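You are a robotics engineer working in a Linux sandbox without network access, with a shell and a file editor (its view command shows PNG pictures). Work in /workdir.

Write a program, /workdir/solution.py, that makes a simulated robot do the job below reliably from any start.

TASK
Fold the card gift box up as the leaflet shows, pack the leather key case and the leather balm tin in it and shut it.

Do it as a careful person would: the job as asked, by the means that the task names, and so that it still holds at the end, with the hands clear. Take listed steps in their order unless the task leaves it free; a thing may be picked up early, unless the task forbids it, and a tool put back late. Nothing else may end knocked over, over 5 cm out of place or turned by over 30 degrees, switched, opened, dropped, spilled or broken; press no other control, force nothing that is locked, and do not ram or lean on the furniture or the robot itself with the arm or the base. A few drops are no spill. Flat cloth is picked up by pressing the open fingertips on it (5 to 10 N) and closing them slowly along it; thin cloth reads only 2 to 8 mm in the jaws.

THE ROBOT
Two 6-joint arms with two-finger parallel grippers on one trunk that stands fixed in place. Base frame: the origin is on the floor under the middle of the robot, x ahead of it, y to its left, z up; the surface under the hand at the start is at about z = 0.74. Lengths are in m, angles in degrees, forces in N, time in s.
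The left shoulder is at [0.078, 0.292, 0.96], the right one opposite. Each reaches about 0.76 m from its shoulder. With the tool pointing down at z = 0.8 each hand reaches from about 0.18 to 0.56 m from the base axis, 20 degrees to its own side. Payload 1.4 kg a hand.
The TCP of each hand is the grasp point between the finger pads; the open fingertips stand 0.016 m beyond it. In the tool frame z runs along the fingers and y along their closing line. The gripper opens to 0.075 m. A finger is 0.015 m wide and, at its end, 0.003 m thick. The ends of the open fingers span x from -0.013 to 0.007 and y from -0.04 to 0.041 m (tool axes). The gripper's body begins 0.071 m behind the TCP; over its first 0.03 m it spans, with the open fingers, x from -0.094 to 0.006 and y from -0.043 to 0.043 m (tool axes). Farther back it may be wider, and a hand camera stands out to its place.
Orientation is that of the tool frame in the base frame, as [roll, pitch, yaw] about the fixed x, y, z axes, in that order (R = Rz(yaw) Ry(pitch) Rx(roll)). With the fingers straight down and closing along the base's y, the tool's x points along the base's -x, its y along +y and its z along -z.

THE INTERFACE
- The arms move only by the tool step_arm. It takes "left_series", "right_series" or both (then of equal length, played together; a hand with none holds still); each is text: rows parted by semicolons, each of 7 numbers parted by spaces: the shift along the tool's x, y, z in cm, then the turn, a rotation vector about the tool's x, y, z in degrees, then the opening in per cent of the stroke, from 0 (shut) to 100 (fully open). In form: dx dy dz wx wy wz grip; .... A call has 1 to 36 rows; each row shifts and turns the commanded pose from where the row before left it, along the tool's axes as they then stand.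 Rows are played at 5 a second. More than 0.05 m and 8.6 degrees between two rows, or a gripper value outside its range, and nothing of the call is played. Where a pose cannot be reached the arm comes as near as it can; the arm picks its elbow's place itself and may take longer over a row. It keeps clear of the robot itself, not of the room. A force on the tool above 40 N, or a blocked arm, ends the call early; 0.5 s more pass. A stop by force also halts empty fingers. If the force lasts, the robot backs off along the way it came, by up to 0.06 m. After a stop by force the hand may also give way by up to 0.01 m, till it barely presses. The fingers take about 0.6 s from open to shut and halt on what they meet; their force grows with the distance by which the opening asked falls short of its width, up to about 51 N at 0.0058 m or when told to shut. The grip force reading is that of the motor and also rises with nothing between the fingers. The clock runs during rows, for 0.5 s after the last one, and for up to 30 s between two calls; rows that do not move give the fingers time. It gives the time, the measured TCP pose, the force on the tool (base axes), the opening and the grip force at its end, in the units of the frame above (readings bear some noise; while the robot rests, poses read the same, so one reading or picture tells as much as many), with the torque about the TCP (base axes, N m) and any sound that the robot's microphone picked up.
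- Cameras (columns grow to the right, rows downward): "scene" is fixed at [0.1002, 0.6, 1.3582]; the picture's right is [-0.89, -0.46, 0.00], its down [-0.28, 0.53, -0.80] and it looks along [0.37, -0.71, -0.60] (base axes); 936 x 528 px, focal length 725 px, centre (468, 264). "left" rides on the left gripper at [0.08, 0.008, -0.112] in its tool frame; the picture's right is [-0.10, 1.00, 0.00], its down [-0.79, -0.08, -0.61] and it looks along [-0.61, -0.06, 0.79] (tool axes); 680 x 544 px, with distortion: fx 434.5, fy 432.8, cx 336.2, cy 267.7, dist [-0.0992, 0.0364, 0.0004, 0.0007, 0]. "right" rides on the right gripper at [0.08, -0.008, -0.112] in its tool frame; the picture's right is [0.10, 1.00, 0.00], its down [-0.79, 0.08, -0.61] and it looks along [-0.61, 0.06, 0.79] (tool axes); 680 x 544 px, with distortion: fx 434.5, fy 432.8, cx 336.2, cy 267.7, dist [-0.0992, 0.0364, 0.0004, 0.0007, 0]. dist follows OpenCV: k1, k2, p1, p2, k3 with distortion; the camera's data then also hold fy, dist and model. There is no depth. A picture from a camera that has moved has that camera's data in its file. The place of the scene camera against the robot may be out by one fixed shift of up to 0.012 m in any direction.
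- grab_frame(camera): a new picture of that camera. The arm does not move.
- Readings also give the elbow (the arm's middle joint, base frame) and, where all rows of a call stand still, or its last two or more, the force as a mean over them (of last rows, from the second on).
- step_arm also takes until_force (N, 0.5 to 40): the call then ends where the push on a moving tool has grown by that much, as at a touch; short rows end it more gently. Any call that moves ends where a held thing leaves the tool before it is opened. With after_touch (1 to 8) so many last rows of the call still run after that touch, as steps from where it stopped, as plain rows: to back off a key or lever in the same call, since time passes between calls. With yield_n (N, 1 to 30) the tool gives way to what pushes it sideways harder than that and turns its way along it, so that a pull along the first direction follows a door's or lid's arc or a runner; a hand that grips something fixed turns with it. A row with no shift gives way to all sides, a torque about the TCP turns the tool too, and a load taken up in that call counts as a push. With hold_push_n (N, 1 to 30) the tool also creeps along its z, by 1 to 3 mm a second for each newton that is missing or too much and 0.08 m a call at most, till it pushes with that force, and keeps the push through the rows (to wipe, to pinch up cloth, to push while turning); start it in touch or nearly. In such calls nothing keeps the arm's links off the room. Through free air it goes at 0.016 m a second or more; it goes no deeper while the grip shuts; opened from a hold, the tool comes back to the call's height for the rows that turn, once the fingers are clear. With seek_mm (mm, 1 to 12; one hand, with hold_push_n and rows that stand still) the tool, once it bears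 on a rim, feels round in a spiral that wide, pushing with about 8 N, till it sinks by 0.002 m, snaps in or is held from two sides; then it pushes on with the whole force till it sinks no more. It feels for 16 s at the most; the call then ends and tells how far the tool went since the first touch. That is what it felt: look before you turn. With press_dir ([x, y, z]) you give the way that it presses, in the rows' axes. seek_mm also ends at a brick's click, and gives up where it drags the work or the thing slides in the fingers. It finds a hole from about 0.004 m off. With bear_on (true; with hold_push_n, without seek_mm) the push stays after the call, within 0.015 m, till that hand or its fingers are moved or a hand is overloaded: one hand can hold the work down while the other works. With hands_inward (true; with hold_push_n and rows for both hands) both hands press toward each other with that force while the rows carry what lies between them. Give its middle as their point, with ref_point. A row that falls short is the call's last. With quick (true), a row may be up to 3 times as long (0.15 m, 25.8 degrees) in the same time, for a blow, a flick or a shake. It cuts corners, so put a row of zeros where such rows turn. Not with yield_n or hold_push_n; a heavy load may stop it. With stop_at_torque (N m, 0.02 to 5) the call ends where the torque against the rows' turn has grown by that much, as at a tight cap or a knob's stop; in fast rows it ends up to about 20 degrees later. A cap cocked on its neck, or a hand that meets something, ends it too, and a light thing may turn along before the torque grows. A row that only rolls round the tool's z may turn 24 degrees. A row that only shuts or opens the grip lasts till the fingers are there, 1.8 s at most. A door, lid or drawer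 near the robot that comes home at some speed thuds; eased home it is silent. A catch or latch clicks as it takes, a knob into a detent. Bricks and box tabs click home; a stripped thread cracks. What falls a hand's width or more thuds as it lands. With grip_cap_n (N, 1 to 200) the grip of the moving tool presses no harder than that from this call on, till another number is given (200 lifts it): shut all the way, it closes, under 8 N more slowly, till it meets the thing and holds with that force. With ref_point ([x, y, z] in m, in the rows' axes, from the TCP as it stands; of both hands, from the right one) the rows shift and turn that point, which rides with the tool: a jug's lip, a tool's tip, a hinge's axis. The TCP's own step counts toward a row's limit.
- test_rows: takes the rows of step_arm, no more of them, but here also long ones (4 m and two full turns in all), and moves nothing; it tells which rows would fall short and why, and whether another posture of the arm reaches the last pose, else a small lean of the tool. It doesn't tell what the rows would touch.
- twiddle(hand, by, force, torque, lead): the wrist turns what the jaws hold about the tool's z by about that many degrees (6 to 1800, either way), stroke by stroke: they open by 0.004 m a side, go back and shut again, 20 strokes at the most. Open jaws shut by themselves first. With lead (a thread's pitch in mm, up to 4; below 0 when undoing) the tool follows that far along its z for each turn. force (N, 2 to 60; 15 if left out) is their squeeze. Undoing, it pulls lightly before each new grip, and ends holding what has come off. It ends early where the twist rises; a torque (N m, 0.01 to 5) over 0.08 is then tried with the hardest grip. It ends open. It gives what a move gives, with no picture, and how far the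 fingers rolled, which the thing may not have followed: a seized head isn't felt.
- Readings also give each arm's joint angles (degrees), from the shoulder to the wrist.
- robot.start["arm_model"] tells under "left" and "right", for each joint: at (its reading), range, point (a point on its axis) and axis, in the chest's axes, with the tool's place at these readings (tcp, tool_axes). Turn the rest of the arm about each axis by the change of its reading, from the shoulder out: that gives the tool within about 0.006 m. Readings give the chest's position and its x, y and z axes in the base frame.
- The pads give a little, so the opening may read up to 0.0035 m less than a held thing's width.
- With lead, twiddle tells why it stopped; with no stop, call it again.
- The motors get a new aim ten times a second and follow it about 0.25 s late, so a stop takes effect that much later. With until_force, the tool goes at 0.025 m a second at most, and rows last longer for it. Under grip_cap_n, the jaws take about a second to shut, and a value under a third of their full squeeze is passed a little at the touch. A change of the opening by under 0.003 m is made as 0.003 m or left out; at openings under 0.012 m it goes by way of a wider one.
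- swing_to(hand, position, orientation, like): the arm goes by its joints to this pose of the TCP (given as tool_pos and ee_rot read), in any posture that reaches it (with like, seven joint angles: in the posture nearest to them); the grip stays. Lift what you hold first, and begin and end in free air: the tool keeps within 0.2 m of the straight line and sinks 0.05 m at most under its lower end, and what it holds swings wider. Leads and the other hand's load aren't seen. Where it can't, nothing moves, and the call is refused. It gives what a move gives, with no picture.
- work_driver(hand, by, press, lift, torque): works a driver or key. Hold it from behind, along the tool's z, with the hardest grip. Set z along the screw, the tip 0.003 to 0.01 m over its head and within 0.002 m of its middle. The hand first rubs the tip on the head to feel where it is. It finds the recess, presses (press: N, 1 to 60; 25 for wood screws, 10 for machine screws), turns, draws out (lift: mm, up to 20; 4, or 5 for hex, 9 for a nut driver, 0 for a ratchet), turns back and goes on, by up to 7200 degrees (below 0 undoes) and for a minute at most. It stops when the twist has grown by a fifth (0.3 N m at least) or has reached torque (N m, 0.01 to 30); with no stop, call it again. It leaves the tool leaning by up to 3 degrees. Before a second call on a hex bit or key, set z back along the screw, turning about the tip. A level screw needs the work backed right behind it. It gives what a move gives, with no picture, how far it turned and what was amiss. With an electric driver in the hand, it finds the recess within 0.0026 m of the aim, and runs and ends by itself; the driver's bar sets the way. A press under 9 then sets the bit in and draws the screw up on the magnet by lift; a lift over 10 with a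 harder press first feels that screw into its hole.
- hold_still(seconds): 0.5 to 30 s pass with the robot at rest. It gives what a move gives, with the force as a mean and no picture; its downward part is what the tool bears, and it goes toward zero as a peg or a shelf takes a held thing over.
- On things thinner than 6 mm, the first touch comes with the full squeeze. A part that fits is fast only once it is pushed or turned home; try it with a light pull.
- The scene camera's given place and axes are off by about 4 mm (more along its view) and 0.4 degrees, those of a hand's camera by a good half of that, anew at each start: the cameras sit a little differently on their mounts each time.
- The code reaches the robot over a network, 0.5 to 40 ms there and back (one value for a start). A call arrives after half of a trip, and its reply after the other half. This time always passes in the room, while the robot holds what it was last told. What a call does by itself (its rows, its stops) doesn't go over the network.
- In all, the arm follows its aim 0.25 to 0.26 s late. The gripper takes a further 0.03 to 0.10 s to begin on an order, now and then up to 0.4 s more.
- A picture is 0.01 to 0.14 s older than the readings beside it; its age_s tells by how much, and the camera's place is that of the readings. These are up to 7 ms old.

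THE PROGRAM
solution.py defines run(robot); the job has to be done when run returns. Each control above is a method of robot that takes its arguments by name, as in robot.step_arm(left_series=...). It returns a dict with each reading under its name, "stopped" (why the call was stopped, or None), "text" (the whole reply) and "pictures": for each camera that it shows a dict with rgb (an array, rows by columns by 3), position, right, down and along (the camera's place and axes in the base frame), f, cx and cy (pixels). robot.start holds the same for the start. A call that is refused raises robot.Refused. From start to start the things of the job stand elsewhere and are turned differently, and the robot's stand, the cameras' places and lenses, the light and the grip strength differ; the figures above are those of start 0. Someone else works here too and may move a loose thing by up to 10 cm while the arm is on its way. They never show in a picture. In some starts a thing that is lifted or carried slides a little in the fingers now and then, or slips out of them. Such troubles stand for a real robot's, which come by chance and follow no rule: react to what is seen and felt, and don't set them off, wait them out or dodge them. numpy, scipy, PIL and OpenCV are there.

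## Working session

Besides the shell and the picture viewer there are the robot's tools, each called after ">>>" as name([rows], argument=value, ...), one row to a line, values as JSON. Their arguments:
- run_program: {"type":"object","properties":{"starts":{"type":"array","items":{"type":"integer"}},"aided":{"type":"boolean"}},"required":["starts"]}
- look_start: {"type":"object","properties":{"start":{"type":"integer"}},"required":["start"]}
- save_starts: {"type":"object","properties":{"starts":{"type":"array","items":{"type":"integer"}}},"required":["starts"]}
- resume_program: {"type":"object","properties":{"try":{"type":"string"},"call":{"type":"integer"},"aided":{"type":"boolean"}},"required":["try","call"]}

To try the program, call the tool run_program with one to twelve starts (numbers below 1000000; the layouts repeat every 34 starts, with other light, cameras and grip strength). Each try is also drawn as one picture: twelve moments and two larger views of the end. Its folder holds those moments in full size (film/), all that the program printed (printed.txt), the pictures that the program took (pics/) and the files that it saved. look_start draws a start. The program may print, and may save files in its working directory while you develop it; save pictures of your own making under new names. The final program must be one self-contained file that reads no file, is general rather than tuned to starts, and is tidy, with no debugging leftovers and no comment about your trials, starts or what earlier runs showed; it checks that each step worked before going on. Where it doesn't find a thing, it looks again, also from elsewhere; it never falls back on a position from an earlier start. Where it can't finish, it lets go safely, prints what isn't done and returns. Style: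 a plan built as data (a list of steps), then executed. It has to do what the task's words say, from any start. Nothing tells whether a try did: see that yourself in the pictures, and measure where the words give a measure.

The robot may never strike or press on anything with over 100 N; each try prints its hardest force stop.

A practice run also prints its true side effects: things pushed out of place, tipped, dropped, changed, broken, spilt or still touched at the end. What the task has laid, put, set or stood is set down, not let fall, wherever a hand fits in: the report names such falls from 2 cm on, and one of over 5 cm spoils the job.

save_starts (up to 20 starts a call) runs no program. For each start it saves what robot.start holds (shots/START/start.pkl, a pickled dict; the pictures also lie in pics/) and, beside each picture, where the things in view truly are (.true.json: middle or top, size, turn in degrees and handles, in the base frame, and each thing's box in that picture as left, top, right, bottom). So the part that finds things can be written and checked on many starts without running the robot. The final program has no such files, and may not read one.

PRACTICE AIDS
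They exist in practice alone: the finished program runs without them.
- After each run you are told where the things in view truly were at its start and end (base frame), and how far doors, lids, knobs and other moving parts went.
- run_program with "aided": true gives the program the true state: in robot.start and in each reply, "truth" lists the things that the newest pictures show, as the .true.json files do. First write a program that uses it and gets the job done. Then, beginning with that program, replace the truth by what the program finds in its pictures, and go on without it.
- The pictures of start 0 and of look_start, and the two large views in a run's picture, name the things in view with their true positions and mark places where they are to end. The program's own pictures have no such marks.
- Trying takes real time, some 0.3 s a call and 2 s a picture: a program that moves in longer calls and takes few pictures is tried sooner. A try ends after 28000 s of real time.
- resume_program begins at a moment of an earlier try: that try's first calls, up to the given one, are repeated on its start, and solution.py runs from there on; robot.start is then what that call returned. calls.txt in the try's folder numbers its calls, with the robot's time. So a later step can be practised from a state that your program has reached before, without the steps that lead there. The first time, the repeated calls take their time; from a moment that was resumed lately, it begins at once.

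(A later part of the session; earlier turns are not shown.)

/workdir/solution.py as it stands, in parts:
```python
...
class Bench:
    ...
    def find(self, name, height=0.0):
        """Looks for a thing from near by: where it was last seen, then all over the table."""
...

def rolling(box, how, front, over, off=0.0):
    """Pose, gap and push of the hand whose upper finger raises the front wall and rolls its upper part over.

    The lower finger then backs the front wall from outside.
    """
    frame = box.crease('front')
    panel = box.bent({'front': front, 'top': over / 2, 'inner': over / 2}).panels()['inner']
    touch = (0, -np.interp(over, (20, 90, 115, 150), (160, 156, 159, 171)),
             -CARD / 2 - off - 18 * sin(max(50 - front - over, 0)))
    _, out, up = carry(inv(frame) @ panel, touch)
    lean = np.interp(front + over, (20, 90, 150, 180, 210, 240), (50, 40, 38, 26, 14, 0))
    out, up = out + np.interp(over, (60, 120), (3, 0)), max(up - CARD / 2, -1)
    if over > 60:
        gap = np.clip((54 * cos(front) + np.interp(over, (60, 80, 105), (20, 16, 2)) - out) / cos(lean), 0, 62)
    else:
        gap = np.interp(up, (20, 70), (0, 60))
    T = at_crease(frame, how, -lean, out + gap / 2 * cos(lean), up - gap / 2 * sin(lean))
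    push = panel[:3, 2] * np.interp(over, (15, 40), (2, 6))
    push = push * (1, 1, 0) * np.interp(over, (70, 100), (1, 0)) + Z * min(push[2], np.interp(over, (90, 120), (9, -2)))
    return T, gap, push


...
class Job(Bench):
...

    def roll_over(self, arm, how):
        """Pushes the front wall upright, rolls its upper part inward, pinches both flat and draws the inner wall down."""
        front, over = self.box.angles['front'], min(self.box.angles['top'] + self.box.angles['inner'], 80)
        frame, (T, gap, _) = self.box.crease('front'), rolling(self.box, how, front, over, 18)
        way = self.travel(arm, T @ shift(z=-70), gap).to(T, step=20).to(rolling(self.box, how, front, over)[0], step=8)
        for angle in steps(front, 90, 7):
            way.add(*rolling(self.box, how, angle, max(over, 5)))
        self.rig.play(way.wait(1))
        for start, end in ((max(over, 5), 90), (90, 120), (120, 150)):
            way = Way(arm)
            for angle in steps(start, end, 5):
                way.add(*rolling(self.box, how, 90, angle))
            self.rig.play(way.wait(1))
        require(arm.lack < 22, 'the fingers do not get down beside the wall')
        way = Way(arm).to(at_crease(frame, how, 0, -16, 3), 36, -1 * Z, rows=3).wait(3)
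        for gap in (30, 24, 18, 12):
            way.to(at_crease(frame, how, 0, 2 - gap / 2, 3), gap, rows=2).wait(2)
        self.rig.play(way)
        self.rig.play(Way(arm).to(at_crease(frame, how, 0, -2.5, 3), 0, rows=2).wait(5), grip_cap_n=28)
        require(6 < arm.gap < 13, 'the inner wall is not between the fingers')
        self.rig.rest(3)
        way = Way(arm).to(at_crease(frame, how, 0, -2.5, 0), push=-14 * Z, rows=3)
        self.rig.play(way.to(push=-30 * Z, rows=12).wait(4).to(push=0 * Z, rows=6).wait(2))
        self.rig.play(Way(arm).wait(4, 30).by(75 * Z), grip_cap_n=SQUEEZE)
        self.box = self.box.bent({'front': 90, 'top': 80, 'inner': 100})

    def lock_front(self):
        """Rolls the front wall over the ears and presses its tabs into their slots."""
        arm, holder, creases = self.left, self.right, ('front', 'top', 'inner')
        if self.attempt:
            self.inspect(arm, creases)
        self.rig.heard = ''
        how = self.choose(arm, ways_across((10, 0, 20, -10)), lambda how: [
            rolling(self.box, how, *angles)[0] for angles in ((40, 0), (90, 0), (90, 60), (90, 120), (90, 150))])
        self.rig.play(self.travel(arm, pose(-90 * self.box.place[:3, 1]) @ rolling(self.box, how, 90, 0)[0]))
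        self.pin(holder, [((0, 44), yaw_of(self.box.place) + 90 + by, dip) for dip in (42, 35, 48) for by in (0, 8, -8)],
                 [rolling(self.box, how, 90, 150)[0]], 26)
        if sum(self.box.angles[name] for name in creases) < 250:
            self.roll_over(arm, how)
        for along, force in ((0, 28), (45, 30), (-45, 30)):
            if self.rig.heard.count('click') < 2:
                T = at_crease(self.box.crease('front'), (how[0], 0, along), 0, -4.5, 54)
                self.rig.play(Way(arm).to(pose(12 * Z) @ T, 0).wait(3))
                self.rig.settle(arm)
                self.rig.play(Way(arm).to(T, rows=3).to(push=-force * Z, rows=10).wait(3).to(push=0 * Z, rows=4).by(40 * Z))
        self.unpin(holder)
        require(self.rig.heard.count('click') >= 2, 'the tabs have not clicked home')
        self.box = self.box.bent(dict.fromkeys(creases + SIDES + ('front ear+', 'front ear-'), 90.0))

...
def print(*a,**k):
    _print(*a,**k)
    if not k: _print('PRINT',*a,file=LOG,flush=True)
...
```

```bash
cd /workdir; cat runs/034_start9/log.txt | cut -c1-210 | head -70; echo; awk '/^def experiment/{p=1} p' runs/034_start9/solution.py | head -90
```

```text
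  183 gap20 l tip[ 57.1 -65.7   6.2] aim[ 55.2 -63.9   8.4] F[-1.3  1.  -0.9] g19.9 | 402.8 -31.4 179.8 fr=90 to=78 in=102 s+=89 fe+=90 be+=89 s-=89 fe-=90 be-=82 
  184 gap40 l tip[ 57.  -65.3   8.3] aim[ 55.2 -63.9   8.4] F[ 1.7 -1.4 -0.3] g39.8 | 402.8 -31.4 179.8 fr=90 to=78 in=102 s+=89 fe+=90 be+=89 s-=89 fe-=90 be-=82 
  185 up l tip[ 55.5 -63.8  79.7] aim[ 55.2 -63.9  78.4] F[ 0.5 -0.  -1.3] g74.9 | 402.8 -31.4 179.8 fr=90 to=78 in=102 s+=89 fe+=90 be+=89 s-=89 fe-=90 be-=82 
   TEXT 193 heard: click, click
  193 press5 l tip[  3.  -62.9  53.2] aim[  0.2 -61.8  55.5] F[ 1.4 -1.3  4.8] g0.0 | 402.8 -31.4 179.8 fr=90 to=81 in=98 s+=89 fe+=90 be+=89 s-=89 fe-=90 be-=82 
  194 press10 l tip[  3.3 -63.2  52.1] aim[  0.2 -61.8  55.5] F[-1.6  1.   9.4] g0.0 | 402.8 -31.4 179.8 fr=90 to=81 in=98 s+=89 fe+=90 be+=89 s-=89 fe-=90 be-=82 
  195 press15 l tip[  3.3 -63.4  51.2] aim[  0.2 -61.8  55.5] F[-3.5  2.5 13.8] g0.0 | 402.8 -31.4 179.8 fr=90 to=81 in=98 s+=89 fe+=90 be+=89 s-=89 fe-=90 be-=82 
  196 press20 l tip[  3.4 -63.   49.8] aim[  0.  -61.6  55.5] F[-2.8  1.7 18.4] g0.0 | 402.8 -31.2 180.0 fr=90 to=83 in=96 s+=89 fe+=90 be+=89 s-=89 fe-=90 be-=82 
  197 press26 l tip[  5.  -64.7  46.9] aim[  0.  -61.6  55.5] F[-1.9  2.3 23.2] g0.0 | 402.8 -31.2 180.0 fr=90 to=88 in=91 s+=89 fe+=90 be+=89 s-=89 fe-=90 be-=82 
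  198 press32 l tip[  5.6 -64.9  45. ] aim[  0.  -61.6  55.5] F[-0.1  0.4 28.1] g0.0 | 402.8 -31.2 180.0 fr=90 to=91 in=88 s+=89 fe+=90 be+=89 s-=89 fe-=90 be-=82 
  200 free l tip[  0.5 -60.9 100.8] aim[  0.  -61.6  95.5] F[-3.2  2.2 -0.2] g0.0 r tip[10.4 47.8 -3.6] aim[ 0.7 44.4  4.8] F[ 1.3  0.8 27.4] g0.0 | 402.8 -31.2 180.0 fr=89 to=91 in=88 s+=89 fe+=90 be+=89 s-=89
  201 free l tip[  0.3 -60.9 100.6] aim[ -0.  -61.6  95.5] F[ 1.4 -1.1 -1.1] g0.0 r tip[ 0.5 89.3 58.4] aim[ 0.5 91.2 56.9] F[-0.2 -1.8 -2.5] g0.0 | 402.6 -31.2 179.9 fr=89 to=91 in=88 s+=89 fe+=90 be+=89 s-=89
  202 look r 0.39 400.9 -29.4 180.8 fr=81 to=82 in=89 | true 402.6 -31.2 179.9 fr=89 to=91 in=88
SAVED front 202 t=444

def experiment(robot):
    j=begin(robot,'032_start9',182);L,R=j.left,j.right;how=j.how
    fr=j.box.crease('front')
    j.rig.play(Way(L).wait(4,20),carry_on=True,grip_cap_n=200);note('gap20',L)
    j.rig.play(Way(L).wait(4,40),carry_on=True);note('gap40',L)
    j.rig.play(Way(L).by(70*Z,push=0*Z).wait(2,75));note('up',L);j.view(L);j.view(R)
    T=lambda up:at_crease(fr,(how[0],0,0),0,-4.5,54+up)
    j.rig.play(Way(L).to(T(12),0).wait(3));j.rig.settle(L)
    j.rig.play(Way(L).to(T(0),rows=3))
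    for f in(5,10,15,20,26,32):
        j.rig.play(Way(L).to(push=-f*Z,rows=3).wait(2),carry_on=True);note('press%d'%f,L)
    j.view(R)
    j.rig.play(Way(L).to(push=0*Z,rows=4).by(40*Z));note('free',L,R)
    j.rig.play(Way(R).to(push=0*Z,rows=3).to(R.aim.pose@shift(z=-70)));note('free',L,R)
    j.box=j.box.bent({'front':90,'top':90,'inner':90});j.look(R,{'front':5,'top':5,'inner':5});save('front')
```

```bash
cd /workdir; cat runs/035_start9/log.txt | cut -c1-210 | head -50; python3 - <<'E'
s=open('/workdir/runs/035_start9/solution.py').read()
import re
for name in ('def lock_front','def roll_over','def rolling','def experiment'):
    i=s.find(name)
    if i>=0:
        j=min([k for k in (s.find('\n    def ',i+10) if name!='def experiment' and s[i-1]==' ' else -1,s.find('\ndef ',i+10),s.find('\nclass ',i+10),len(s)) if k>0]);print(s[i:j][:5000])
E
```

```text
  173 cap l tip[  1.8 -64.2  18.9] aim[  0.2 -64.   12.4] F[-0.5 -0.1  3.7] g8.6/29 | 402.6 -31.6 179.7 fr=90 to=70 in=110 s+=88 fe+=90 be+=89 s-=88 fe-=90 be-=82 
  174 drag14 l tip[  1.7 -64.7  15.1] aim[  0.2 -64.    2.4] F[-0.5  0.7 18.8] g8.6/29 | 402.6 -31.6 179.7 fr=90 to=70 in=110 s+=88 fe+=90 be+=89 s-=88 fe-=90 be-=82 
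  175 drag20 l tip[  1.9 -64.9  13.7] aim[  0.2 -64.    2.4] F[ 1.3  0.1 23.2] g8.6/29 | 402.6 -31.6 179.7 fr=90 to=71 in=109 s+=88 fe+=90 be+=89 s-=88 fe-=90 be-=82 
  176 drag25 l tip[  3.5 -65.9  11.5] aim[  0.2 -64.    2.4] F[ 1.2 -0.4 28. ] g9.0/29 | 402.6 -31.6 179.7 fr=90 to=73 in=108 s+=88 fe+=90 be+=89 s-=88 fe-=90 be-=82 
  177 drag30 l tip[  5.2 -67.1   6.2] aim[  0.2 -64.    2.4] F[-0.4  0.8 30.4] g9.0/30 | 402.6 -31.6 179.7 fr=90 to=78 in=102 s+=89 fe+=90 be+=89 s-=89 fe-=90 be-=82 
  178 squeezed l tip[  1.6 -64.3  17.1] aim[  0.2 -64.    2.4] F[ 1.5 -0.6  6. ] g9.0/30 | 402.6 -31.6 179.7 fr=90 to=79 in=101 s+=89 fe+=90 be+=89 s-=89 fe-=90 be-=82 
  179 gap30 l tip[  0.2 -63.3   8. ] aim[  0.2 -64.    2.4] F[ 1.4 -0.9  2.8] g29.6/0 | 402.6 -31.6 179.7 fr=90 to=79 in=100 s+=89 fe+=90 be+=89 s-=89 fe-=90 be-=82 
  180 up l tip[  0.4 -65.1  73. ] aim[  0.2 -64.   72.4] F[ 3.3 -2.1 -1. ] g74.9/0 | 402.6 -31.6 179.7 fr=90 to=79 in=100 s+=89 fe+=90 be+=89 s-=89 fe-=90 be-=82 
   TEXT 187 heard: click, click
  187 press12 l tip[  2.4 -64.   51.6] aim[  0.2 -62.   55.5] F[ 0.9 -0.4 11.7] g0.0/34 | 402.8 -31.6 179.8 fr=90 to=81 in=98 s+=89 fe+=90 be+=89 s-=89 fe-=90 be-=82 
  188 press28 l tip[  4.6 -65.   46.1] aim[  0.2 -62.   55.5] F[-0.7  1.2 25.1] g0.0/34 | 402.8 -31.6 179.8 fr=90 to=89 in=90 s+=89 fe+=90 be+=89 s-=89 fe-=90 be-=82 
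  189 free l tip[  0.7 -62.2  98.5] aim[  0.2 -61.8  95.5] F[ 0.9 -0.4 -2.1] g0.0/33 r tip[10.2 47.9 -3.8] aim[ 0.5 44.2  4.8] F[ 0.1  0.8 27.6] g0.0/35 | 402.8 -31.4 179.8 fr=89 to=90 in=89 s+=89 fe+=90 be+=89
  190 free l tip[  0.7 -61.9  98.2] aim[  0.2 -61.8  95.5] F[ 0.6 -0.4 -1.8] g0.0/34 r tip[ 0.3 88.5 60.3] aim[ 0.6 91.  56.9] F[-5.8 -0.8 -2.3] g0.0/36 | 402.8 -31.4 179.8 fr=89 to=90 in=89 s+=89 fe+=90 be+=89
  191 look r 0.38 400.5 -28.7 180.9 fr=81 to=81 in=89 | true 402.8 -31.4 179.8 fr=89 to=90 in=89
SAVED front 191 t=427
def rolling(box, how, front, over, off=0.0):
    """Pose, gap and push of the hand whose upper finger raises the front wall and rolls its upper part over.

    The lower finger then backs the front wall from outside.
    """
    frame = box.crease('front')
    panel = box.bent({'front': front, 'top': over / 2, 'inner': over / 2}).panels()['inner']
    off = off + 18 * sin(max(50 - front - over, 0))
    _, out, up = carry(inv(frame) @ panel, (0, -np.interp(over, (20, 90, 115, 150), (160, 156, 159, 171)), -CARD / 2 - off))
    lean = np.interp(front + over, (20, 90, 150, 180, 210, 240), (50, 40, 38, 26, 14, 0))
    out, up = out + np.interp(over, (60, 120), (3, 0)), max(up - CARD / 2, -1)
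    gap = np.interp(up, (20, 70), (0, 45))
    if over > 60:
        gap = np.clip((np.interp(over, (60, 90), (8, 2)) - out) / cos(lean), 0, 50)
    T = at_crease(frame, how, -lean, out + gap / 2 * cos(lean), up - gap / 2 * sin(lean))
    push = panel[:3, 2] * np.interp(over, (15, 40), (2, 6))
    return T, gap, push * (1, 1, 0) * np.interp(over, (70, 100), (1, 0)) + Z * min(push[2], np.interp(over, (90, 120), (9, -2)))


# ================================================================ development only
import pickle, sys, os, time, traceback
np.set_printoptions(precision=1, suppress=True, linewidth=200)
LOG=open('log.txt','w')
def experiment(robot):
    j=begin(robot,'030_start9',172);L,R=j.left,j.right;how=j.how
    fr=j.box.crease('front');low=lambda gap,up=3,al=0:at_crease(fr,(how[0],how[1],al),0,2-gap/2,up)
    j.rig.play(Way(L).to(low(9,10),0,-4*Z,rows=3).wait(2),carry_on=True,grip_cap_n=13);note('cap',L)
    for f in(14,20,25,30):
        j.rig.play(Way(L).to(low(9,0),push=-f*Z,rows=3).wait(2),carry_on=True);note('drag%d'%f,L)
    j.rig.play(Way(L).to(push=0*Z,rows=5).wait(2),carry_on=True,grip_cap_n=200);note('squeezed',L)
    j.rig.play(Way(L).wait(4,30),carry_on=True);note('gap30',L)
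    j.rig.play(Way(L).by(70*Z,push=0*Z).wait(2,75));note('up',L);j.view(L)
    T=lambda up:at_crease(fr,(how[0],0,0),0,-4.5,54+up)
    j.rig.play(Way(L).to(T(12),0).wait(3));j.rig.settle(L)
    j.rig.play(Way(L).to(T(0),rows=3))
    for f in(12,28):
        j.rig.play(Way(L).to(push=-f*Z,rows=4).wait(2),carry_on=True);note('press%d'%f,L)
    j.rig.play(Way(L).to(push=0*Z,rows=4).by(40*Z));note('free',L,R)
    j.rig.play(Way(R).to(push=0*Z,rows=3).to(R.aim.pose@shift(z=-70)));note('free',L,R)
    j.box=j.box.bent({'front':90,'top':90,'inner':90});j.look(R,{'front':5,'top':5,'inner':5});save('front')
```

```bash
cd /workdir; for r in 030 031 032 033; do echo == $r; cat runs/${r}_start9/log.txt | sed -E 's/\| [-0-9. ]+ fr/| fr/; s/be[+-]=[0-9]+//g; s/ +/ /g' | cut -c1-170 | tail -24;  awk '/^def experiment/{p=1} p' runs/${r}_start9/solution.py | cut -c1-220 | head -40; done
```

```text
== 030
 158 holding r tip[ 9.5 47.4 -2.5] aim[-0. 44. 4.8] F[-0.9 0.7 27. ] g0.0 | fr=39 to=1 in=1 s+=84 fe+=88 s-=87 fe-=86 
 chose l [180 -10 0] room 47 apart 11
 160 pushed l tip[ 0.7 -83.4 80.8] aim[ 0. -84.9 79.9] F[ 2.4 -3.8 2.6] g45.2 r tip[10. 47.9 -3.9] aim[-0. 44. 4.8] F[ 0.4 -0.1 26.5] g0.0 | fr=90 to=5 in=4 s+=84 fe+=90 
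 161 roll90 l tip[ 0.4 -53. 47.9] aim[ -0. -50. 49.3] F[ 2.7 -1.5 5.9] g40.2 r tip[ 9.9 48. -3.8] aim[-0. 44. 4.8] F[ 0.2 2. 25.8] g0.0 | fr=90 to=71 in=12 s+=86 fe+=97 s
 162 roll120 l tip[ 0.7 -53.9 34. ] aim[ 0. -48.4 33.6] F[ 2. -3.8 5. ] g40.2 r tip[ 9.9 48. -3.8] aim[-0. 44. 4.8] F[ 0.5 0.7 26.5] g0.0 | fr=91 to=97 in=17 s+=90 fe+=93
 163 roll135 l tip[ 1.2 -51.3 26.6] aim[ 0. -49.1 24. ] F[ 8.6 -6. 6.4] g39.8 r tip[ 9.9 48. -3.8] aim[-0. 44. 4.8] F[ 2.4 1.7 26.3] g0.0 | fr=91 to=98 in=28 s+=90 fe+=92
 164 roll150 l tip[ 1. -52.2 23.2] aim[ 0. -51.8 14.2] F[ 3.4 -3.9 5.5] g33.1 r tip[ 9.9 48. -3.8] aim[-0. 44. 4.8] F[ 0.9 1.2 26.2] g0.0 | fr=90 to=98 in=40 s+=90 fe+=92
SAVED rolled 164 t=388
 165 low l tip[ 0.1 -50.5 19.3] aim[ -0. -50.5 5.4] F[-0.9 0.1 5.6] g36.3 r tip[ 9.9 48. -3.8] aim[-0. 44. 4.8] F[ 0.4 1.1 26.9] g0.0 | fr=90 to=98 in=41 s+=90 fe+=91 s-=
 166 squeeze30 l tip[ 0.3 -54.5 18.5] aim[ -0. -53.5 5.4] F[-9.2 6.6 2.9] g28.9 | fr=90 to=98 in=51 s+=90 fe+=90 s-=90 fe-=90 
 167 squeeze24 l tip[ 1.2 -57.1 17.9] aim[ 0.2 -56.5 5.4] F[-3.6 3.6 4.4] g23.4 | fr=90 to=98 in=59 s+=90 fe+=90 s-=90 fe-=90 
 168 squeeze18 l tip[ 1.8 -59. 18. ] aim[ 0.2 -59.5 5.4] F[-0.9 0.5 4.3] g20.3 | fr=89 to=93 in=69 s+=89 fe+=90 s-=89 fe-=90 
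 169 squeeze12 l tip[ 1.9 -60.9 18.8] aim[ 0.2 -62.5 5.4] F[-3.7 1.5 4.8] g14.8 | fr=90 to=75 in=95 s+=89 fe+=90 s-=89 fe-=90 
 170 squeeze6 l tip[ 2. -63. 18.9] aim[ 0.2 -64. 5.4] F[-2.4 0.8 5.4] g8.6 | fr=90 to=69 in=111 s+=88 fe+=90 s-=88 fe-=90 
 171 squeeze0 l tip[ 2. -63. 18.9] aim[ 0.2 -64. 5.4] F[-1.9 1. 4.6] g8.6 | fr=90 to=69 in=111 s+=88 fe+=90 s-=88 fe-=90 
SAVED squeezed 172 t=401
 173 free l tip[ -0.4 -63.5 97.6] aim[ 0.2 -64. 95.4] F[-1.3 0.4 -1.1] g39.8 r tip[ 0.4 97. 65.6] aim[ 0.2 97.5 64.3] F[ 2.8 -1.3 -3.1] g0.0 | fr=52 to=54 in=62 s+=86 fe+
 174 look l 0.23 396.4 -29.8 180.2 fr=103 to=90 in=90 | true 402.6 -31.6 179.7 fr=52 to=54 in=62
SAVED front 174 t=404
def experiment(robot):
    j=begin(robot,'029_start9',156);L,R=j.left,j.right
    pin(j,R,(0,44),(90,42),26)
    how=j.choose(L,[(hd,d,0) for d in(10,0,20,-10) for hd in(180,0)],lambda how:[rolling(j.box,how,*a)[0] for a in((40,0),(90,0),(90,60),(90,120),(90,150))],[R.pose])
    f0=j.box.angles['front'];j.how=how
    j.rig.play(Way(L).to(*rolling(j.box,how,f0,0,18)[:2]).to(rolling(j.box,how,f0,0)[0],step=8));w=Way(L)
    for a in steps(f0,90,7): w.add(*rolling(j.box,how,a,5))
    j.rig.play(w.wait(1));note('pushed',L,R);o=5
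    for o1 in(90,120,135,150):
        w=Way(L)
        for a in steps(o,o1,6): w.add(*rolling(j.box,how,90,a))
        j.rig.play(w.wait(1),carry_on=True);note('roll%d'%o1,L,R);o=o1
    save('rolled');fr=j.box.crease('front')
    low=lambda gap:at_crease(fr,how,0,2-gap/2,3)
    j.rig.play(Way(L).to(low(36),36,-1*Z,rows=3).wait(1),carry_on=True);note('low',L,R)
    for g in(30,24,18,12,6,0):
        j.rig.play(Way(L).to(low(max(g,9)),g,rows=2).wait(1),carry_on=True);note('squeeze%d'%g,L)
    j.rig.rest(3);save('squeezed')
    j.rig.play(Way(L).to(push=0*Z,rows=2).to(gap=40,rows=3).by(90*Z),Way(R).wait(5).to(push=0*Z,rows=3).to(R.aim.pose@shift(z=-80)));note('free',L,R)
    j.box=j.box.bent({'front':90,'top':90,'inner':90})
    j.look(L,{'front':5,'top':5,'inner':5});save('front')
== 031
 174 cap25 l tip[ 2.5 -64.6 20.5] aim[ 0.2 -64. 18.4] F[ 5.5 -3.7 -1.9] g8.6 | fr=90 to=70 in=110 s+=88 fe+=90 s-=88 fe-=90 
 175 cap12 l tip[ 2.4 -64.7 20.5] aim[ 0.2 -64. 18.4] F[ 4.1 -2.4 -1.3] g8.6 | fr=90 to=70 in=110 s+=88 fe+=90 s-=88 fe-=90 
 176 cap6 l tip[ 2.4 -64.7 20.5] aim[ 0.2 -64. 18.4] F[ 3.6 -2.4 -1.3] g8.6 | fr=90 to=70 in=110 s+=88 fe+=90 s-=88 fe-=90 
 178 slid l tip[ 1.7 -64.1 16.2] aim[ 0.2 -64. 4.4] F[-5.6 3.6 15.4] g8.6 | fr=90 to=70 in=110 s+=88 fe+=90 s-=88 fe-=90 
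 179 squeezed l tip[ 1.4 -64.2 17.8] aim[ 0.2 -64. 4.4] F[ 1.6 -1.3 7.3] g8.6 | fr=90 to=70 in=110 s+=88 fe+=90 s-=88 fe-=90 
 181 cap10 l tip[ 1.4 -64.2 17.8] aim[ 0.2 -64. 4.4] F[ 0.9 -0.7 7.7] g8.6 | fr=90 to=70 in=110 s+=88 fe+=90 s-=88 fe-=90 
SAVED low 181 t=412
Traceback (most recent call last):
 File "solution.py", line 1178, in run
 try: experiment(robot)
 ~~~~~~~~~~^^^^^^^
 File "solution.py", line 1195, in experiment
 opt=j.choose(R,[(*p,hd,d,r) for p in pts for d in(0,20,35,-20,-35) for r in(0,20,-20,35,-35) for hd in range(0,360,45)],lambda o:[standing(np.array(o[:3]),o[3:])],[L.pos
 File "solution.py", line 1152, in choose
 o=Job.choose(self,arm,options,poses_for,beside,**k)
 File "solution.py", line 763, in choose
 raise Failure('the %s hand cannot reach there' % arm.side)
<run_path>.Failure: the right hand cannot reach there

def experiment(robot):
    j=begin(robot,'030_start9',172);L,R=j.left,j.right;how=j.how
    j.box=j.box.bent({'front':90,'top':69,'inner':111})
    fr=j.box.crease('front');low=lambda gap,up=3:at_crease(fr,how,0,2-gap/2,up)
    j.view(R)
    for cap in(25,12,6):
        j.rig.play(Way(L).to(low(9,16),0,0*Z,rows=4).wait(2),carry_on=True,grip_cap_n=cap);note('cap%d'%cap,L)
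    j.view(R)
    j.rig.play(Way(L).to(low(9,2),0,-10*Z,rows=6).wait(2),carry_on=True,grip_cap_n=8);note('slid',L)
    j.rig.play(Way(L).to(push=-2*Z,rows=4).wait(4),carry_on=True,grip_cap_n=200);note('squeezed',L)
    j.view(R)
    j.rig.play(Way(L).wait(6),carry_on=True,grip_cap_n=10);note('cap10',L)
    save('low')
    j.rig.play(Way(R).to(push=0*Z,rows=3).to(R.aim.pose@shift(z=-70)))
    pts=[carry(j.box.place,(x,-61.5,55)) for x in(-70,-55,70,55)]
    opt=j.choose(R,[(*p,hd,d,r) for p in pts for d in(0,20,35,-20,-35) for r in(0,20,-20,35,-35) for hd in range(0,360,45)],lambda o:[standing(np.array(o[:3]),o[3:])],[L.pose])
    p,h=np.array(opt[:3]),opt[3:]
    j.rig.play(j.travel(R,standing(p,h,15),0));j.rig.settle(R)
    j.rig.play(Way(R).to(standing(p,h),rows=2))
    for f in(8,16,24,32):
        j.rig.play(Way(R).to(push=-f*Z,rows=3).wait(2),carry_on=True);note('press%d'%f,L,R)
    j.rig.play(Way(L).wait(6),carry_on=True,grip_cap_n=200);note('cap200',L,R)
    j.rig.play(Way(L).wait(4,12),carry_on=True);note('gap12',L,R)
    j.rig.play(Way(L).wait(4,16),carry_on=True);note('gap16',L,R)
    j.rig.play(Way(R).to(push=0*Z,rows=3).by(40*Z));note('off',L,R)
    j.rig.play(Way(L).to(gap=40,rows=3).by(90*Z));note('free',L,R)
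== 032
 174 gap12 l tip[ 2. -63.7 20.8] aim[ 0.2 -64. 18.4] F[ 0.9 -0.8 -1.2] g11.7 | fr=90 to=70 in=106 s+=88 fe+=90 s-=88 fe-=90 
 175 gap15 l tip[ -0.4 -64.1 22.6] aim[ 0.2 -64. 18.4] F[ 3.1 -2. -0.4] g14.8 | fr=90 to=70 in=106 s+=88 fe+=90 s-=88 fe-=90 
 176 cap10 l tip[ -0.5 -64. 23.1] aim[ 0.2 -64. 18.4] F[ 5.4 -3.5 -0.2] g9.7 | fr=90 to=69 in=109 s+=88 fe+=90 s-=88 fe-=90 
 177 slid l tip[ -1.1 -64.1 14.3] aim[ 0.2 -64. 4.4] F[-0.6 0.4 17.5] g9.7 | fr=90 to=70 in=109 s+=88 fe+=90 s-=88 fe-=90 
 178 gap15 l tip[ 2.8 -65.7 3. ] aim[ 0.2 -63.8 4.4] F[-2.3 1.4 2.2] g14.4 | fr=90 to=76 in=102 s+=89 fe+=90 s-=89 fe-=90 
 179 squeezed l tip[ 2.4 -64.9 3. ] aim[ 0.2 -63.8 4.4] F[-3.7 2.8 1.7] g8.6 | fr=90 to=78 in=103 s+=89 fe+=90 s-=89 fe-=90 
 181 moved l tip[ 57.7 -65.3 5.1] aim[ 55.2 -62.4 8.4] F[-5.8 3.5 -1.7] g15.2 | fr=90 to=78 in=102 s+=89 fe+=90 s-=89 fe-=90 
 182 cap12 l tip[ 57.2 -65.4 5.1] aim[ 55.2 -63.9 8.4] F[-2.4 2.4 0.4] g8.6 | fr=90 to=78 in=103 s+=89 fe+=90 s-=89 fe-=90 
SAVED low 182 t=420
Traceback (most recent call last):
 File "solution.py", line 1178, in run
 try: experiment(robot)
 ~~~~~~~~~~^^^^^^^
 File "solution.py", line 1197, in experiment
 opt=j.choose(R,[(*p,hd,d,r) for p in pts for d in(0,20,35,-20,-35) for r in(0,20,-20,35,-35) for hd in range(0,360,45)],lambda o:[standing(np.array(o[:3]),o[3:])],[L.pos
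 File "solution.py", line 1152, in choose
 o=Job.choose(self,arm,options,poses_for,beside,**k)
 File "solution.py", line 763, in choose
 raise Failure('the %s hand cannot reach there' % arm.side)
<run_path>.Failure: the right hand cannot reach there

def experiment(robot):
    j=begin(robot,'030_start9',172);L,R=j.left,j.right;how=j.how
    j.box=j.box.bent({'front':90,'top':69,'inner':111})
    fr=j.box.crease('front');low=lambda gap,up=3,al=0:at_crease(fr,(how[0],how[1],al),0,2-gap/2,up)
    j.rig.play(Way(L).to(low(9,16),0,0*Z,rows=4),carry_on=True)
    j.rig.play(Way(L).wait(5,12),carry_on=True);note('gap12',L)
    j.rig.play(Way(L).wait(5,15),carry_on=True);note('gap15',L)
    j.rig.play(Way(L).wait(8,0),carry_on=True,grip_cap_n=10);note('cap10',L)
    j.rig.play(Way(L).to(low(9,2),0,-14*Z,rows=6).wait(2),carry_on=True);note('slid',L)
    j.rig.play(Way(L).to(push=-1*Z,rows=4).wait(4,15),carry_on=True,grip_cap_n=200);note('gap15',L)
    j.rig.play(Way(L).wait(5,0),carry_on=True);note('squeezed',L)
    j.view(R)
    j.rig.play(Way(L).wait(4,15).to(low(12,6,-55),step=8).wait(2),carry_on=True);note('moved',L)
    j.rig.play(Way(L).to(low(9,6,-55),0,rows=8),carry_on=True,grip_cap_n=12);note('cap12',L)
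    save('low')
    j.rig.play(Way(R).to(push=0*Z,rows=3).to(R.aim.pose@shift(z=-70)))
    pts=[carry(j.box.place,(x,-61.5,55)) for x in(-70,-55)]
    opt=j.choose(R,[(*p,hd,d,r) for p in pts for d in(0,20,35,-20,-35) for r in(0,20,-20,35,-35) for hd in range(0,360,45)],lambda o:[standing(np.array(o[:3]),o[3:])],[L.pose])
    p,h=np.array(opt[:3]),opt[3:]
    j.rig.play(j.travel(R,standing(p,h,15),0));j.rig.settle(R)
    j.rig.play(Way(R).to(standing(p,h),rows=2))
    for f in(8,16,24,32):
        j.rig.play(Way(R).to(push=-f*Z,rows=3).wait(2),carry_on=True);note('press%d'%f,L,R)
    j.rig.play(Way(L).wait(4,15),carry_on=True,grip_cap_n=200);note('gap15',L,R)
    j.rig.play(Way(L).wait(6,0),carry_on=True);note('cap200',L,R)
    j.rig.play(Way(R).to(push=0*Z,rows=3).by(40*Z));note('off',L,R)
    j.rig.play(Way(L).to(gap=40,rows=3).by(90*Z));note('free',L,R)
== 033
 173 gap14 l tip[ 1.3 -63.2 23.7] aim[ 0.2 -63. 24.4] F[ 1.8 -1.6 -2.2] g14.0 | fr=89 to=71 in=100 s+=88 fe+=90 s-=88 fe-=90 
 174 cap l tip[ 1.3 -63.8 23.8] aim[ 0.2 -63. 24.4] F[ 2.5 -2. 0.1] g11.7 | fr=90 to=70 in=105 s+=88 fe+=90 s-=88 fe-=90 
 175 lean12 l tip[ 0.5 -64.1 19.9] aim[ 0.2 -60. 26.1] F[-6.7 5.5 8. ] g12.5 | fr=90 to=70 in=106 s+=88 fe+=90 s-=88 fe-=90 
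 176 lean24 l tip[ 1.1 -63.1 19.2] aim[ 0.2 -57.9 28.9] F[-3.8 4.9 6.7] g18.7 | fr=89 to=68 in=97 s+=88 fe+=90 s-=88 fe-=90 
 177 lean36 l tip[ 0.8 -62. 18.5] aim[ 0.2 -57.1 32.3] F[-1.7 5.7 6.2] g25.4 | fr=88 to=66 in=90 s+=88 fe+=89 s-=88 fe-=89 
 178 lean45 l tip[ 0.8 -61.4 19.4] aim[ 0.2 -57.5 34.9] F[-2.2 5.1 8.3] g30.8 | fr=87 to=61 in=86 s+=88 fe+=89 s-=88 fe-=89 
 179 press18 l tip[ 1.3 -62.6 16.7] aim[ 0.3 -57.3 34.9] F[-1. 5.9 16.6] g30.8 r tip[10.1 47.8 -3.8] aim[ 0.5 44.2 4.8] F[ 0.8 0.7 26.1] g0.0 | fr=87 to=61 in=86 s+=88 fe
 180 press25 l tip[ 3.6 -63.7 13.7] aim[ 0.3 -57.3 34.9] F[-2.5 5.8 21.3] g31.2 r tip[10. 47.8 -3.8] aim[ 0.5 44.2 4.8] F[ 0.8 0.8 26.3] g0.0 | fr=87 to=64 in=84 s+=89 fe
 181 press32 l tip[ 4.3 -64.6 11.4] aim[ 0.3 -57.3 34.9] F[ 0.2 6.5 27.3] g31.6 r tip[ 9.8 47.7 -3.7] aim[ 0.5 44.2 4.8] F[ 1.2 0.7 26.5] g0.0 | fr=87 to=66 in=82 s+=89 f
 183 free l tip[ -7.9 -91.9 70.6] aim[ -8.5 -92.1 69.7] F[-4.5 0.7 -3.6] g54.6 r tip[10.2 47.8 -3.9] aim[ 0.5 44.2 4.8] F[ 1.2 2.6 27.8] g0.0 | fr=52 to=54 in=62 s+=87 fe
 184 free l tip[ -8.1 -92.3 70.3] aim[ -8.7 -92.3 69.7] F[-0.5 0.4 -1. ] g54.6 r tip[-1.2 90.2 57.1] aim[ 0. 90.8 56.9] F[ 0.9 -0.4 -3.4] g0.0 | fr=52 to=54 in=62 s+=86 f
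 185 look r 0.56 402.0 -30.1 180.2 fr=90 to=90 in=90 | true 402.4 -31.6 179.7 fr=52 to=54 in=62
SAVED front 185 t=421
def experiment(robot):
    j=begin(robot,'030_start9',172);L,R=j.left,j.right;how=j.how
    j.box=j.box.bent({'front':90,'top':69,'inner':111})
    fr=j.box.crease('front')
    def seat(lean,up=22):
        gap=10*cos(lean)+(54-up)*sin(lean)
        return at_crease(fr,how,-lean,1.5-gap/2*cos(lean),up+gap/2*sin(lean))
    j.rig.play(Way(L).to(seat(0),0,0*Z,rows=3).wait(3,14),carry_on=True);note('gap14',L)
    j.rig.play(Way(L).wait(6,0),carry_on=True,grip_cap_n=14);note('cap',L)
    for lean in(12,24,36,45):
        j.rig.play(Way(L).to(seat(lean),0,-10*Z,swivel=4).wait(2),carry_on=True);note('lean%d'%lean,L)
    for f in(18,25,32):
        j.rig.play(Way(L).to(push=-f*Z,rows=3).wait(2),carry_on=True);note('press%d'%f,L,R)
    j.view(R)
    j.rig.play(Way(L).to(push=0*Z,rows=4).wait(3,55).to(L.aim.pose@shift(z=-50)),grip_cap_n=200);note('free',L,R)
    j.rig.play(Way(R).to(push=0*Z,rows=3).to(R.aim.pose@shift(z=-70)));note('free',L,R)
    j.box=j.box.bent({'front':90,'top':90,'inner':90});j.look(R,{'front':5,'top':5,'inner':5});save('front')
```

```bash
cd /workdir; ls runs/049_start23/film runs/049_start9/film | head -40; sed -n '184,188p' runs/049_start23/calls.txt; for r in 024 025 026 027 028 029; do echo == $r; grep -E "s[+-]=(1[0-9][0-9])" runs/${r}_start9/log.txt | cut -c1-200 | head -4; done; grep -hE "s[+-]=1[0-9][0-9]" runs/01[0-9]*/log.txt runs/02[0-3]*/log.txt | cut -c1-170 | tail -12
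```

```text
runs/049_start23/film:
00_0s.png
01_28s.png
02_55s.png
03_86s.png
04_113s.png
05_145s.png
06_188s.png
07_250s.png
08_317s.png
09_395s.png
10_488s.png
11_597s.png

runs/049_start9/film:
00_0s.png
01_29s.png
02_56s.png
03_98s.png
04_125s.png
05_158s.png
06_202s.png
07_252s.png
08_321s.png
09_450s.png
10_560s.png
11_662s.png
184 433.1 s step_arm
185 437.4 s step_arm
186 439.5 s step_arm
187 441.6 s step_arm
188 443.9 s step_arm
== 024
== 025
== 026
== 027
== 028
== 029
  60 bent r tip[64.7  5.3 21.9] aim[77.1  2.  18.5] F[1.3 6.  8.4] g3.1 | 439.0 -46.2 143.1 s+=137 fe+=-3 be+=-3 
  66 bent r tip[61.6  4.4 19.6] aim[71.9 10.4 16. ] F[4.9 3.3 9.2] g3.9 | 450.8 -42.0 147.8 s+=141 fe+=-7 be+=-7 
  62 bent r tip[61.8  1.3 19.1] aim[69.6  1.4 17.5] F[2.2 3.3 9.2] g2.7 | 412.2 -25.6 149.9 s+=144 fe+=-14 be+=-14 
  78 bent r tip[-54.2  -0.5  22.9] aim[-57.3   0.6  19.1] F[ 1.9  1.3 11. ] g3.5 | 400.6 -20.8 150.9 s+=85 fe+=-9 be+=-10 s-=142 fe-=-9 be-=-9 
```

```bash
cd /workdir; f(){ python3 dev/brief.py 049_start$1 "$2" | grep -vE "withdraw|prise:14|^STEP" | sed -E 's/\(hand on.*//; s/ m0.000//g' | cut -c1-130 | head -$3; }; f 3 "fold one" 14; f 24 "fold one" 26; f 26 "fold one" 12; f 1 "fold one" 16; f 9 "fold the other" 18
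```

```text
== 049_start3
 chose grip:1 R (0, 10, 0) room 15
 69 look R s6965 348 -46 208 s-=0 | err [0 0] -0.1 s-=-0 
 chose grip:1 R (0, 10, 0) room 15
 74 prise:18 R[-109 2 -1] a[-2 -1 2] F[7 1 22] g74.4/0 | 347 -46 208 
 75 prise:20 R[-104 3 -1] a[0 -2 2] F[-4 -1 21] g63.0/14 | 350 -45 209 
 76 prise:28 R[-101 3 5] a[-3 -2 3] F[-2 -1 22] g62.1/9 | 350 -45 209 s-=16 
 77 prise:28 R[-97 5 9] a[-6 -4 5] F[-1 0 16] g45.6/0 | 349 -45 208 s-=8 
 78 prise:28 R[-86 2 7] a[-12 -2 11] F[-1 0 11] g24.6/0 | 351 -44 208 
 STOP 79 stopped in row 3 (right hand): the arm was blocked 
 79 prise:28 R[-81 2 5] a[0 -1 0] F[-1 0 -1] g0.0/31 | 351 -44 208 
PRINT Trying to fold one side up: the robot stopped early (stopped in row 3 (right hand): the arm was blocked 
 86 look L s5475 353 -44 208 s+=2 s-=9 | err [-1 1] -0.3 s+=0 s-=8 
 chose grip:1 R (0, 10, 0) room 16
== 049_start24
 chose drag:3 R ((0, 0), -165, 0) room 44
 67 drag:7 R[15 -5 2] a[25 -5 -1] F[-6 1 10] g74.4/0 | 461 -192 205 
 68 drag:10 R[18 -6 3] a[26 -6 -1] F[-9 3 11] g74.4/0 | 440 -197 206 
 69 drag:12 R[15 -5 34] a[3 -2 -2] F[-3 1 -2] g74.4/0 | 440 -197 206 
 71 look R s7559 439 -198 205 | err [1 0] -0.1 
 chose grip:1 R (0, 10, 0) room 16
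 73 look R s6596 440 -198 205 s-=1 | err [1 1] -0.3 s-=0 
 chose grip:1 R (0, 10, 0) room 15
 78 prise:18 R[-108 2 -1] a[-3 -1 2] F[2 -1 23] g73.9/0 | 440 -197 206 
 79 prise:20 R[-103 2 0] a[0 -1 1] F[-2 -1 20] g63.6/16 | 443 -196 205 
 80 prise:28 R[-99 1 5] a[-4 0 3] F[-3 -1 21] g62.9/12 | 443 -196 205 s-=16 
 81 prise:28 R[-94 1 7] a[-7 0 6] F[-1 -1 18] g36.7/0 | 443 -196 205 s-=8 
 82 prise:28 R[-78 0 1] a[-17 2 17] F[1 0 11] g0.7/0 | 445 -194 205 
 83 prise:28 R[-77 1 1] a[-15 0 22] F[-4 0 7] g0.7/0 | 445 -194 205 
 85 prise:34 R[-113 1 2] a[-1 1 1] F[8 0 15] g65.1/0 | 444 -194 205 
 86 stand_up:9 R[-119 1 13] a[-4 2 13] F[-8 2 -2] g0.0/44 | 415 -229 215 
PRINT Trying to fold one side up: the side- has not come up
 91 look L s3148 414 -228 214 s+=0 s-=7 | err [0 -1] -0.3 s+=0 s-=6 
 chose grip:1 R (0, 10, 0) room 18
 94 look R s6158 415 -230 214 s-=8 | err [1 1] -0.2 s-=6 
 chose grip:1 R (0, 10, 0) room 17
 98 prise:18 R[-109 0 -1] a[-2 2 2] F[1 0 24] g74.4/0 | 415 -229 215 
 99 prise:20 R[-103 1 -2] a[1 1 3] F[-5 1 21] g62.7/10 | 417 -227 215 
 100 prise:28 R[-100 0 5] a[-3 2 3] F[-3 -1 20] g60.5/8 | 417 -227 215 s-=22 
 101 prise:28 R[-106 2 10] a[1 1 3] F[-3 0 16] g48.2/2 | 414 -229 215 s-=27 
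== 049_start26
 chose grip:1 R (0, 10, 25) room 20
 70 look R s7586 461 -198 348 s+=-1 | err [-1 -1] 0.0 s+=-0 
 chose grip:1 R (0, 10, 25) room 22
 75 prise:18 R[107 -28 -5] a[4 2 6] F[5 2 23] g74.5/0 | 462 -197 348 
 76 prise:20 R[102 -28 -5] a[3 2 6] F[6 2 21] g65.4/15 | 463 -197 348 
 77 prise:28 R[98 -27 2] a[6 1 6] F[3 0 20] g64.6/11 | 463 -197 348 s+=16 
 78 prise:28 R[92 -29 5] a[11 3 9] F[1 1 16] g40.3/0 | 462 -197 348 s+=8 
 79 prise:28 R[77 -28 2] a[19 1 17] F[2 0 12] g8.0/0 | 465 -198 348 
 80 prise:28 R[73 -28 -1] a[19 1 24] F[3 1 9] g0.0/0 | 465 -198 348 
 82 prise:34 R[110 -27 -1] a[4 0 3] F[-8 -2 13] g65.7/0 | 465 -198 348 
 83 stand_up:9 R[134 -25 13] a[7 6 14] F[-5 -4 0] g0.0/41 | 420 -164 335 s+=6 
== 049_start1
 chose grip:1 R (0, 10, 0) room 22
 67 look R s5440 359 -49 174 s-=-0 | err [0 2] -0.1 s-=-0 
 chose grip:1 R (0, 10, 0) room 23
 72 prise:18 R[-109 5 -2] a[-2 -3 3] F[1 0 23] g74.9/0 | 359 -47 174 
 73 prise:20 R[-102 4 -2] a[-2 -2 3] F[-2 0 21] g62.7/15 | 361 -47 174 
 74 prise:28 R[-100 5 5] a[-5 -3 3] F[-5 -1 21] g61.9/11 | 361 -47 174 s-=15 
 75 prise:28 R[-95 4 9] a[-9 -2 5] F[-1 -1 16] g46.0/0 | 360 -47 174 s-=8 
 76 prise:28 R[-85 4 8] a[-15 -2 10] F[0 1 13] g24.7/0 | 362 -47 173 
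 77 prise:28 R[-74 6 2] a[-19 -4 20] F[-1 -1 10] g0.0/22 | 365 -47 173 
 79 prise:34 R[-110 3 1] a[-4 -2 1] F[3 2 14] g65.7/0 | 364 -47 173 
 80 stand_up:9 R[-117 2 32] a[12 0 -6] F[-1 2 5] g6.8/58 | 340 -46 175 s-=46 
 81 overbend:7 R[-79 2 42] a[20 8 -29] F[-2 1 12] g9.5/8 | 356 -40 176 s-=95 
 83 overbend:12 R[-96 8 67] a[-1 1 0] F[3 3 -1] g44.8/0 | 351 -41 176 s-=54 
 85 look R m0.006 s3817 383 -44 174 s-=97 | err [-32 1] -1.2 s-=54 
== 049_start9
 88 take_wall:2 L[87 1 26] a[-2 1 4] F[0 1 1] g2.0/51 | 438 -54 148 s+=88 
 89 carry_box:7 L[87 3 27] a[-3 1 3] F[-5 2 -2] g2.0/51 | 401 -25 137 
 90 let_go:1 L[86 4 74] a[1 0 1] F[0 0 -3] g45.2/0 | 401 -25 137 s+=82 
 chose grip:1 R (0, 10, 0) room 26
 93 look R s6035 400 -29 137 s-=1 | err [-1 3] -0.3 s-=1 
 chose grip:1 R (0, 10, 0) room 26
 97 prise:18 R[-111 8 -3] a[-2 -4 4] F[-1 -1 23] g74.9/0 | 401 -25 137 
 98 prise:20 R[-104 7 -2] a[-1 -3 3] F[-3 -1 21] g61.2/14 | 403 -28 137 
 99 prise:28 R[-101 7 4] a[-4 -3 4] F[-3 -2 20] g60.5/10 | 403 -28 137 s-=14 
 100 prise:28 R[-100 6 10] a[-4 -2 3] F[-4 -1 16] g58.1/8 | 403 -28 137 s-=26 
 101 prise:28 R[-98 5 13] a[-5 -2 4] F[-3 -4 13] g48.4/0 | 402 -26 137 s-=13 
 102 prise:28 R[-77 5 2] a[-19 -1 20] F[1 -4 11] g0.0/28 | 405 -29 137 
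 104 prise:34 R[-113 6 1] a[-3 -2 2] F[1 2 14] g65.1/0 | 405 -29 137 
 STOP 105 stopped in row 2 (right hand): the force on the tool passed its limit at 40 N (the readings are from after the stop); th
 105 stand_up:9 R[-113 6 5] a[0 0 0] F[0 -1 1] g44.9/0 | 400 -26 137 
PRINT Trying to fold the other side up: the robot stopped early (stopped in row 2 (right hand): the force on the tool passed its l
 112 look L m0.001 s4297 392 -18 140 s+=80 s-=13 | err [1 -1] 0.1 s+=80 s-=13 
```

```bash
cd /workdir; ls; wc -l src/*.py; cat dev/mk.sh; cat dev/all.py
```

```text
__pycache__
dev
pics
runs
shots
solution.py
src
start0
tmp
   109 src/a_geo.py
   286 src/b_arm.py
    87 src/c_box.py
   252 src/d_see.py
   202 src/e_find.py
   288 src/f_job.py
   135 src/g_meet.py
   667 src/h_job.py
   127 src/z_dev.py
  2153 total
#!/bin/bash
cd /workdir; cat src/[a-y]_*.py src/z_dev.py "$@" > solution.py; python3 -m py_compile solution.py
RESUME={}
def experiment(robot):
    global ATTEMPTS
    ATTEMPTS=3
    go(begin(robot,*RESUME.get(round(robot.start['t']),())))
```

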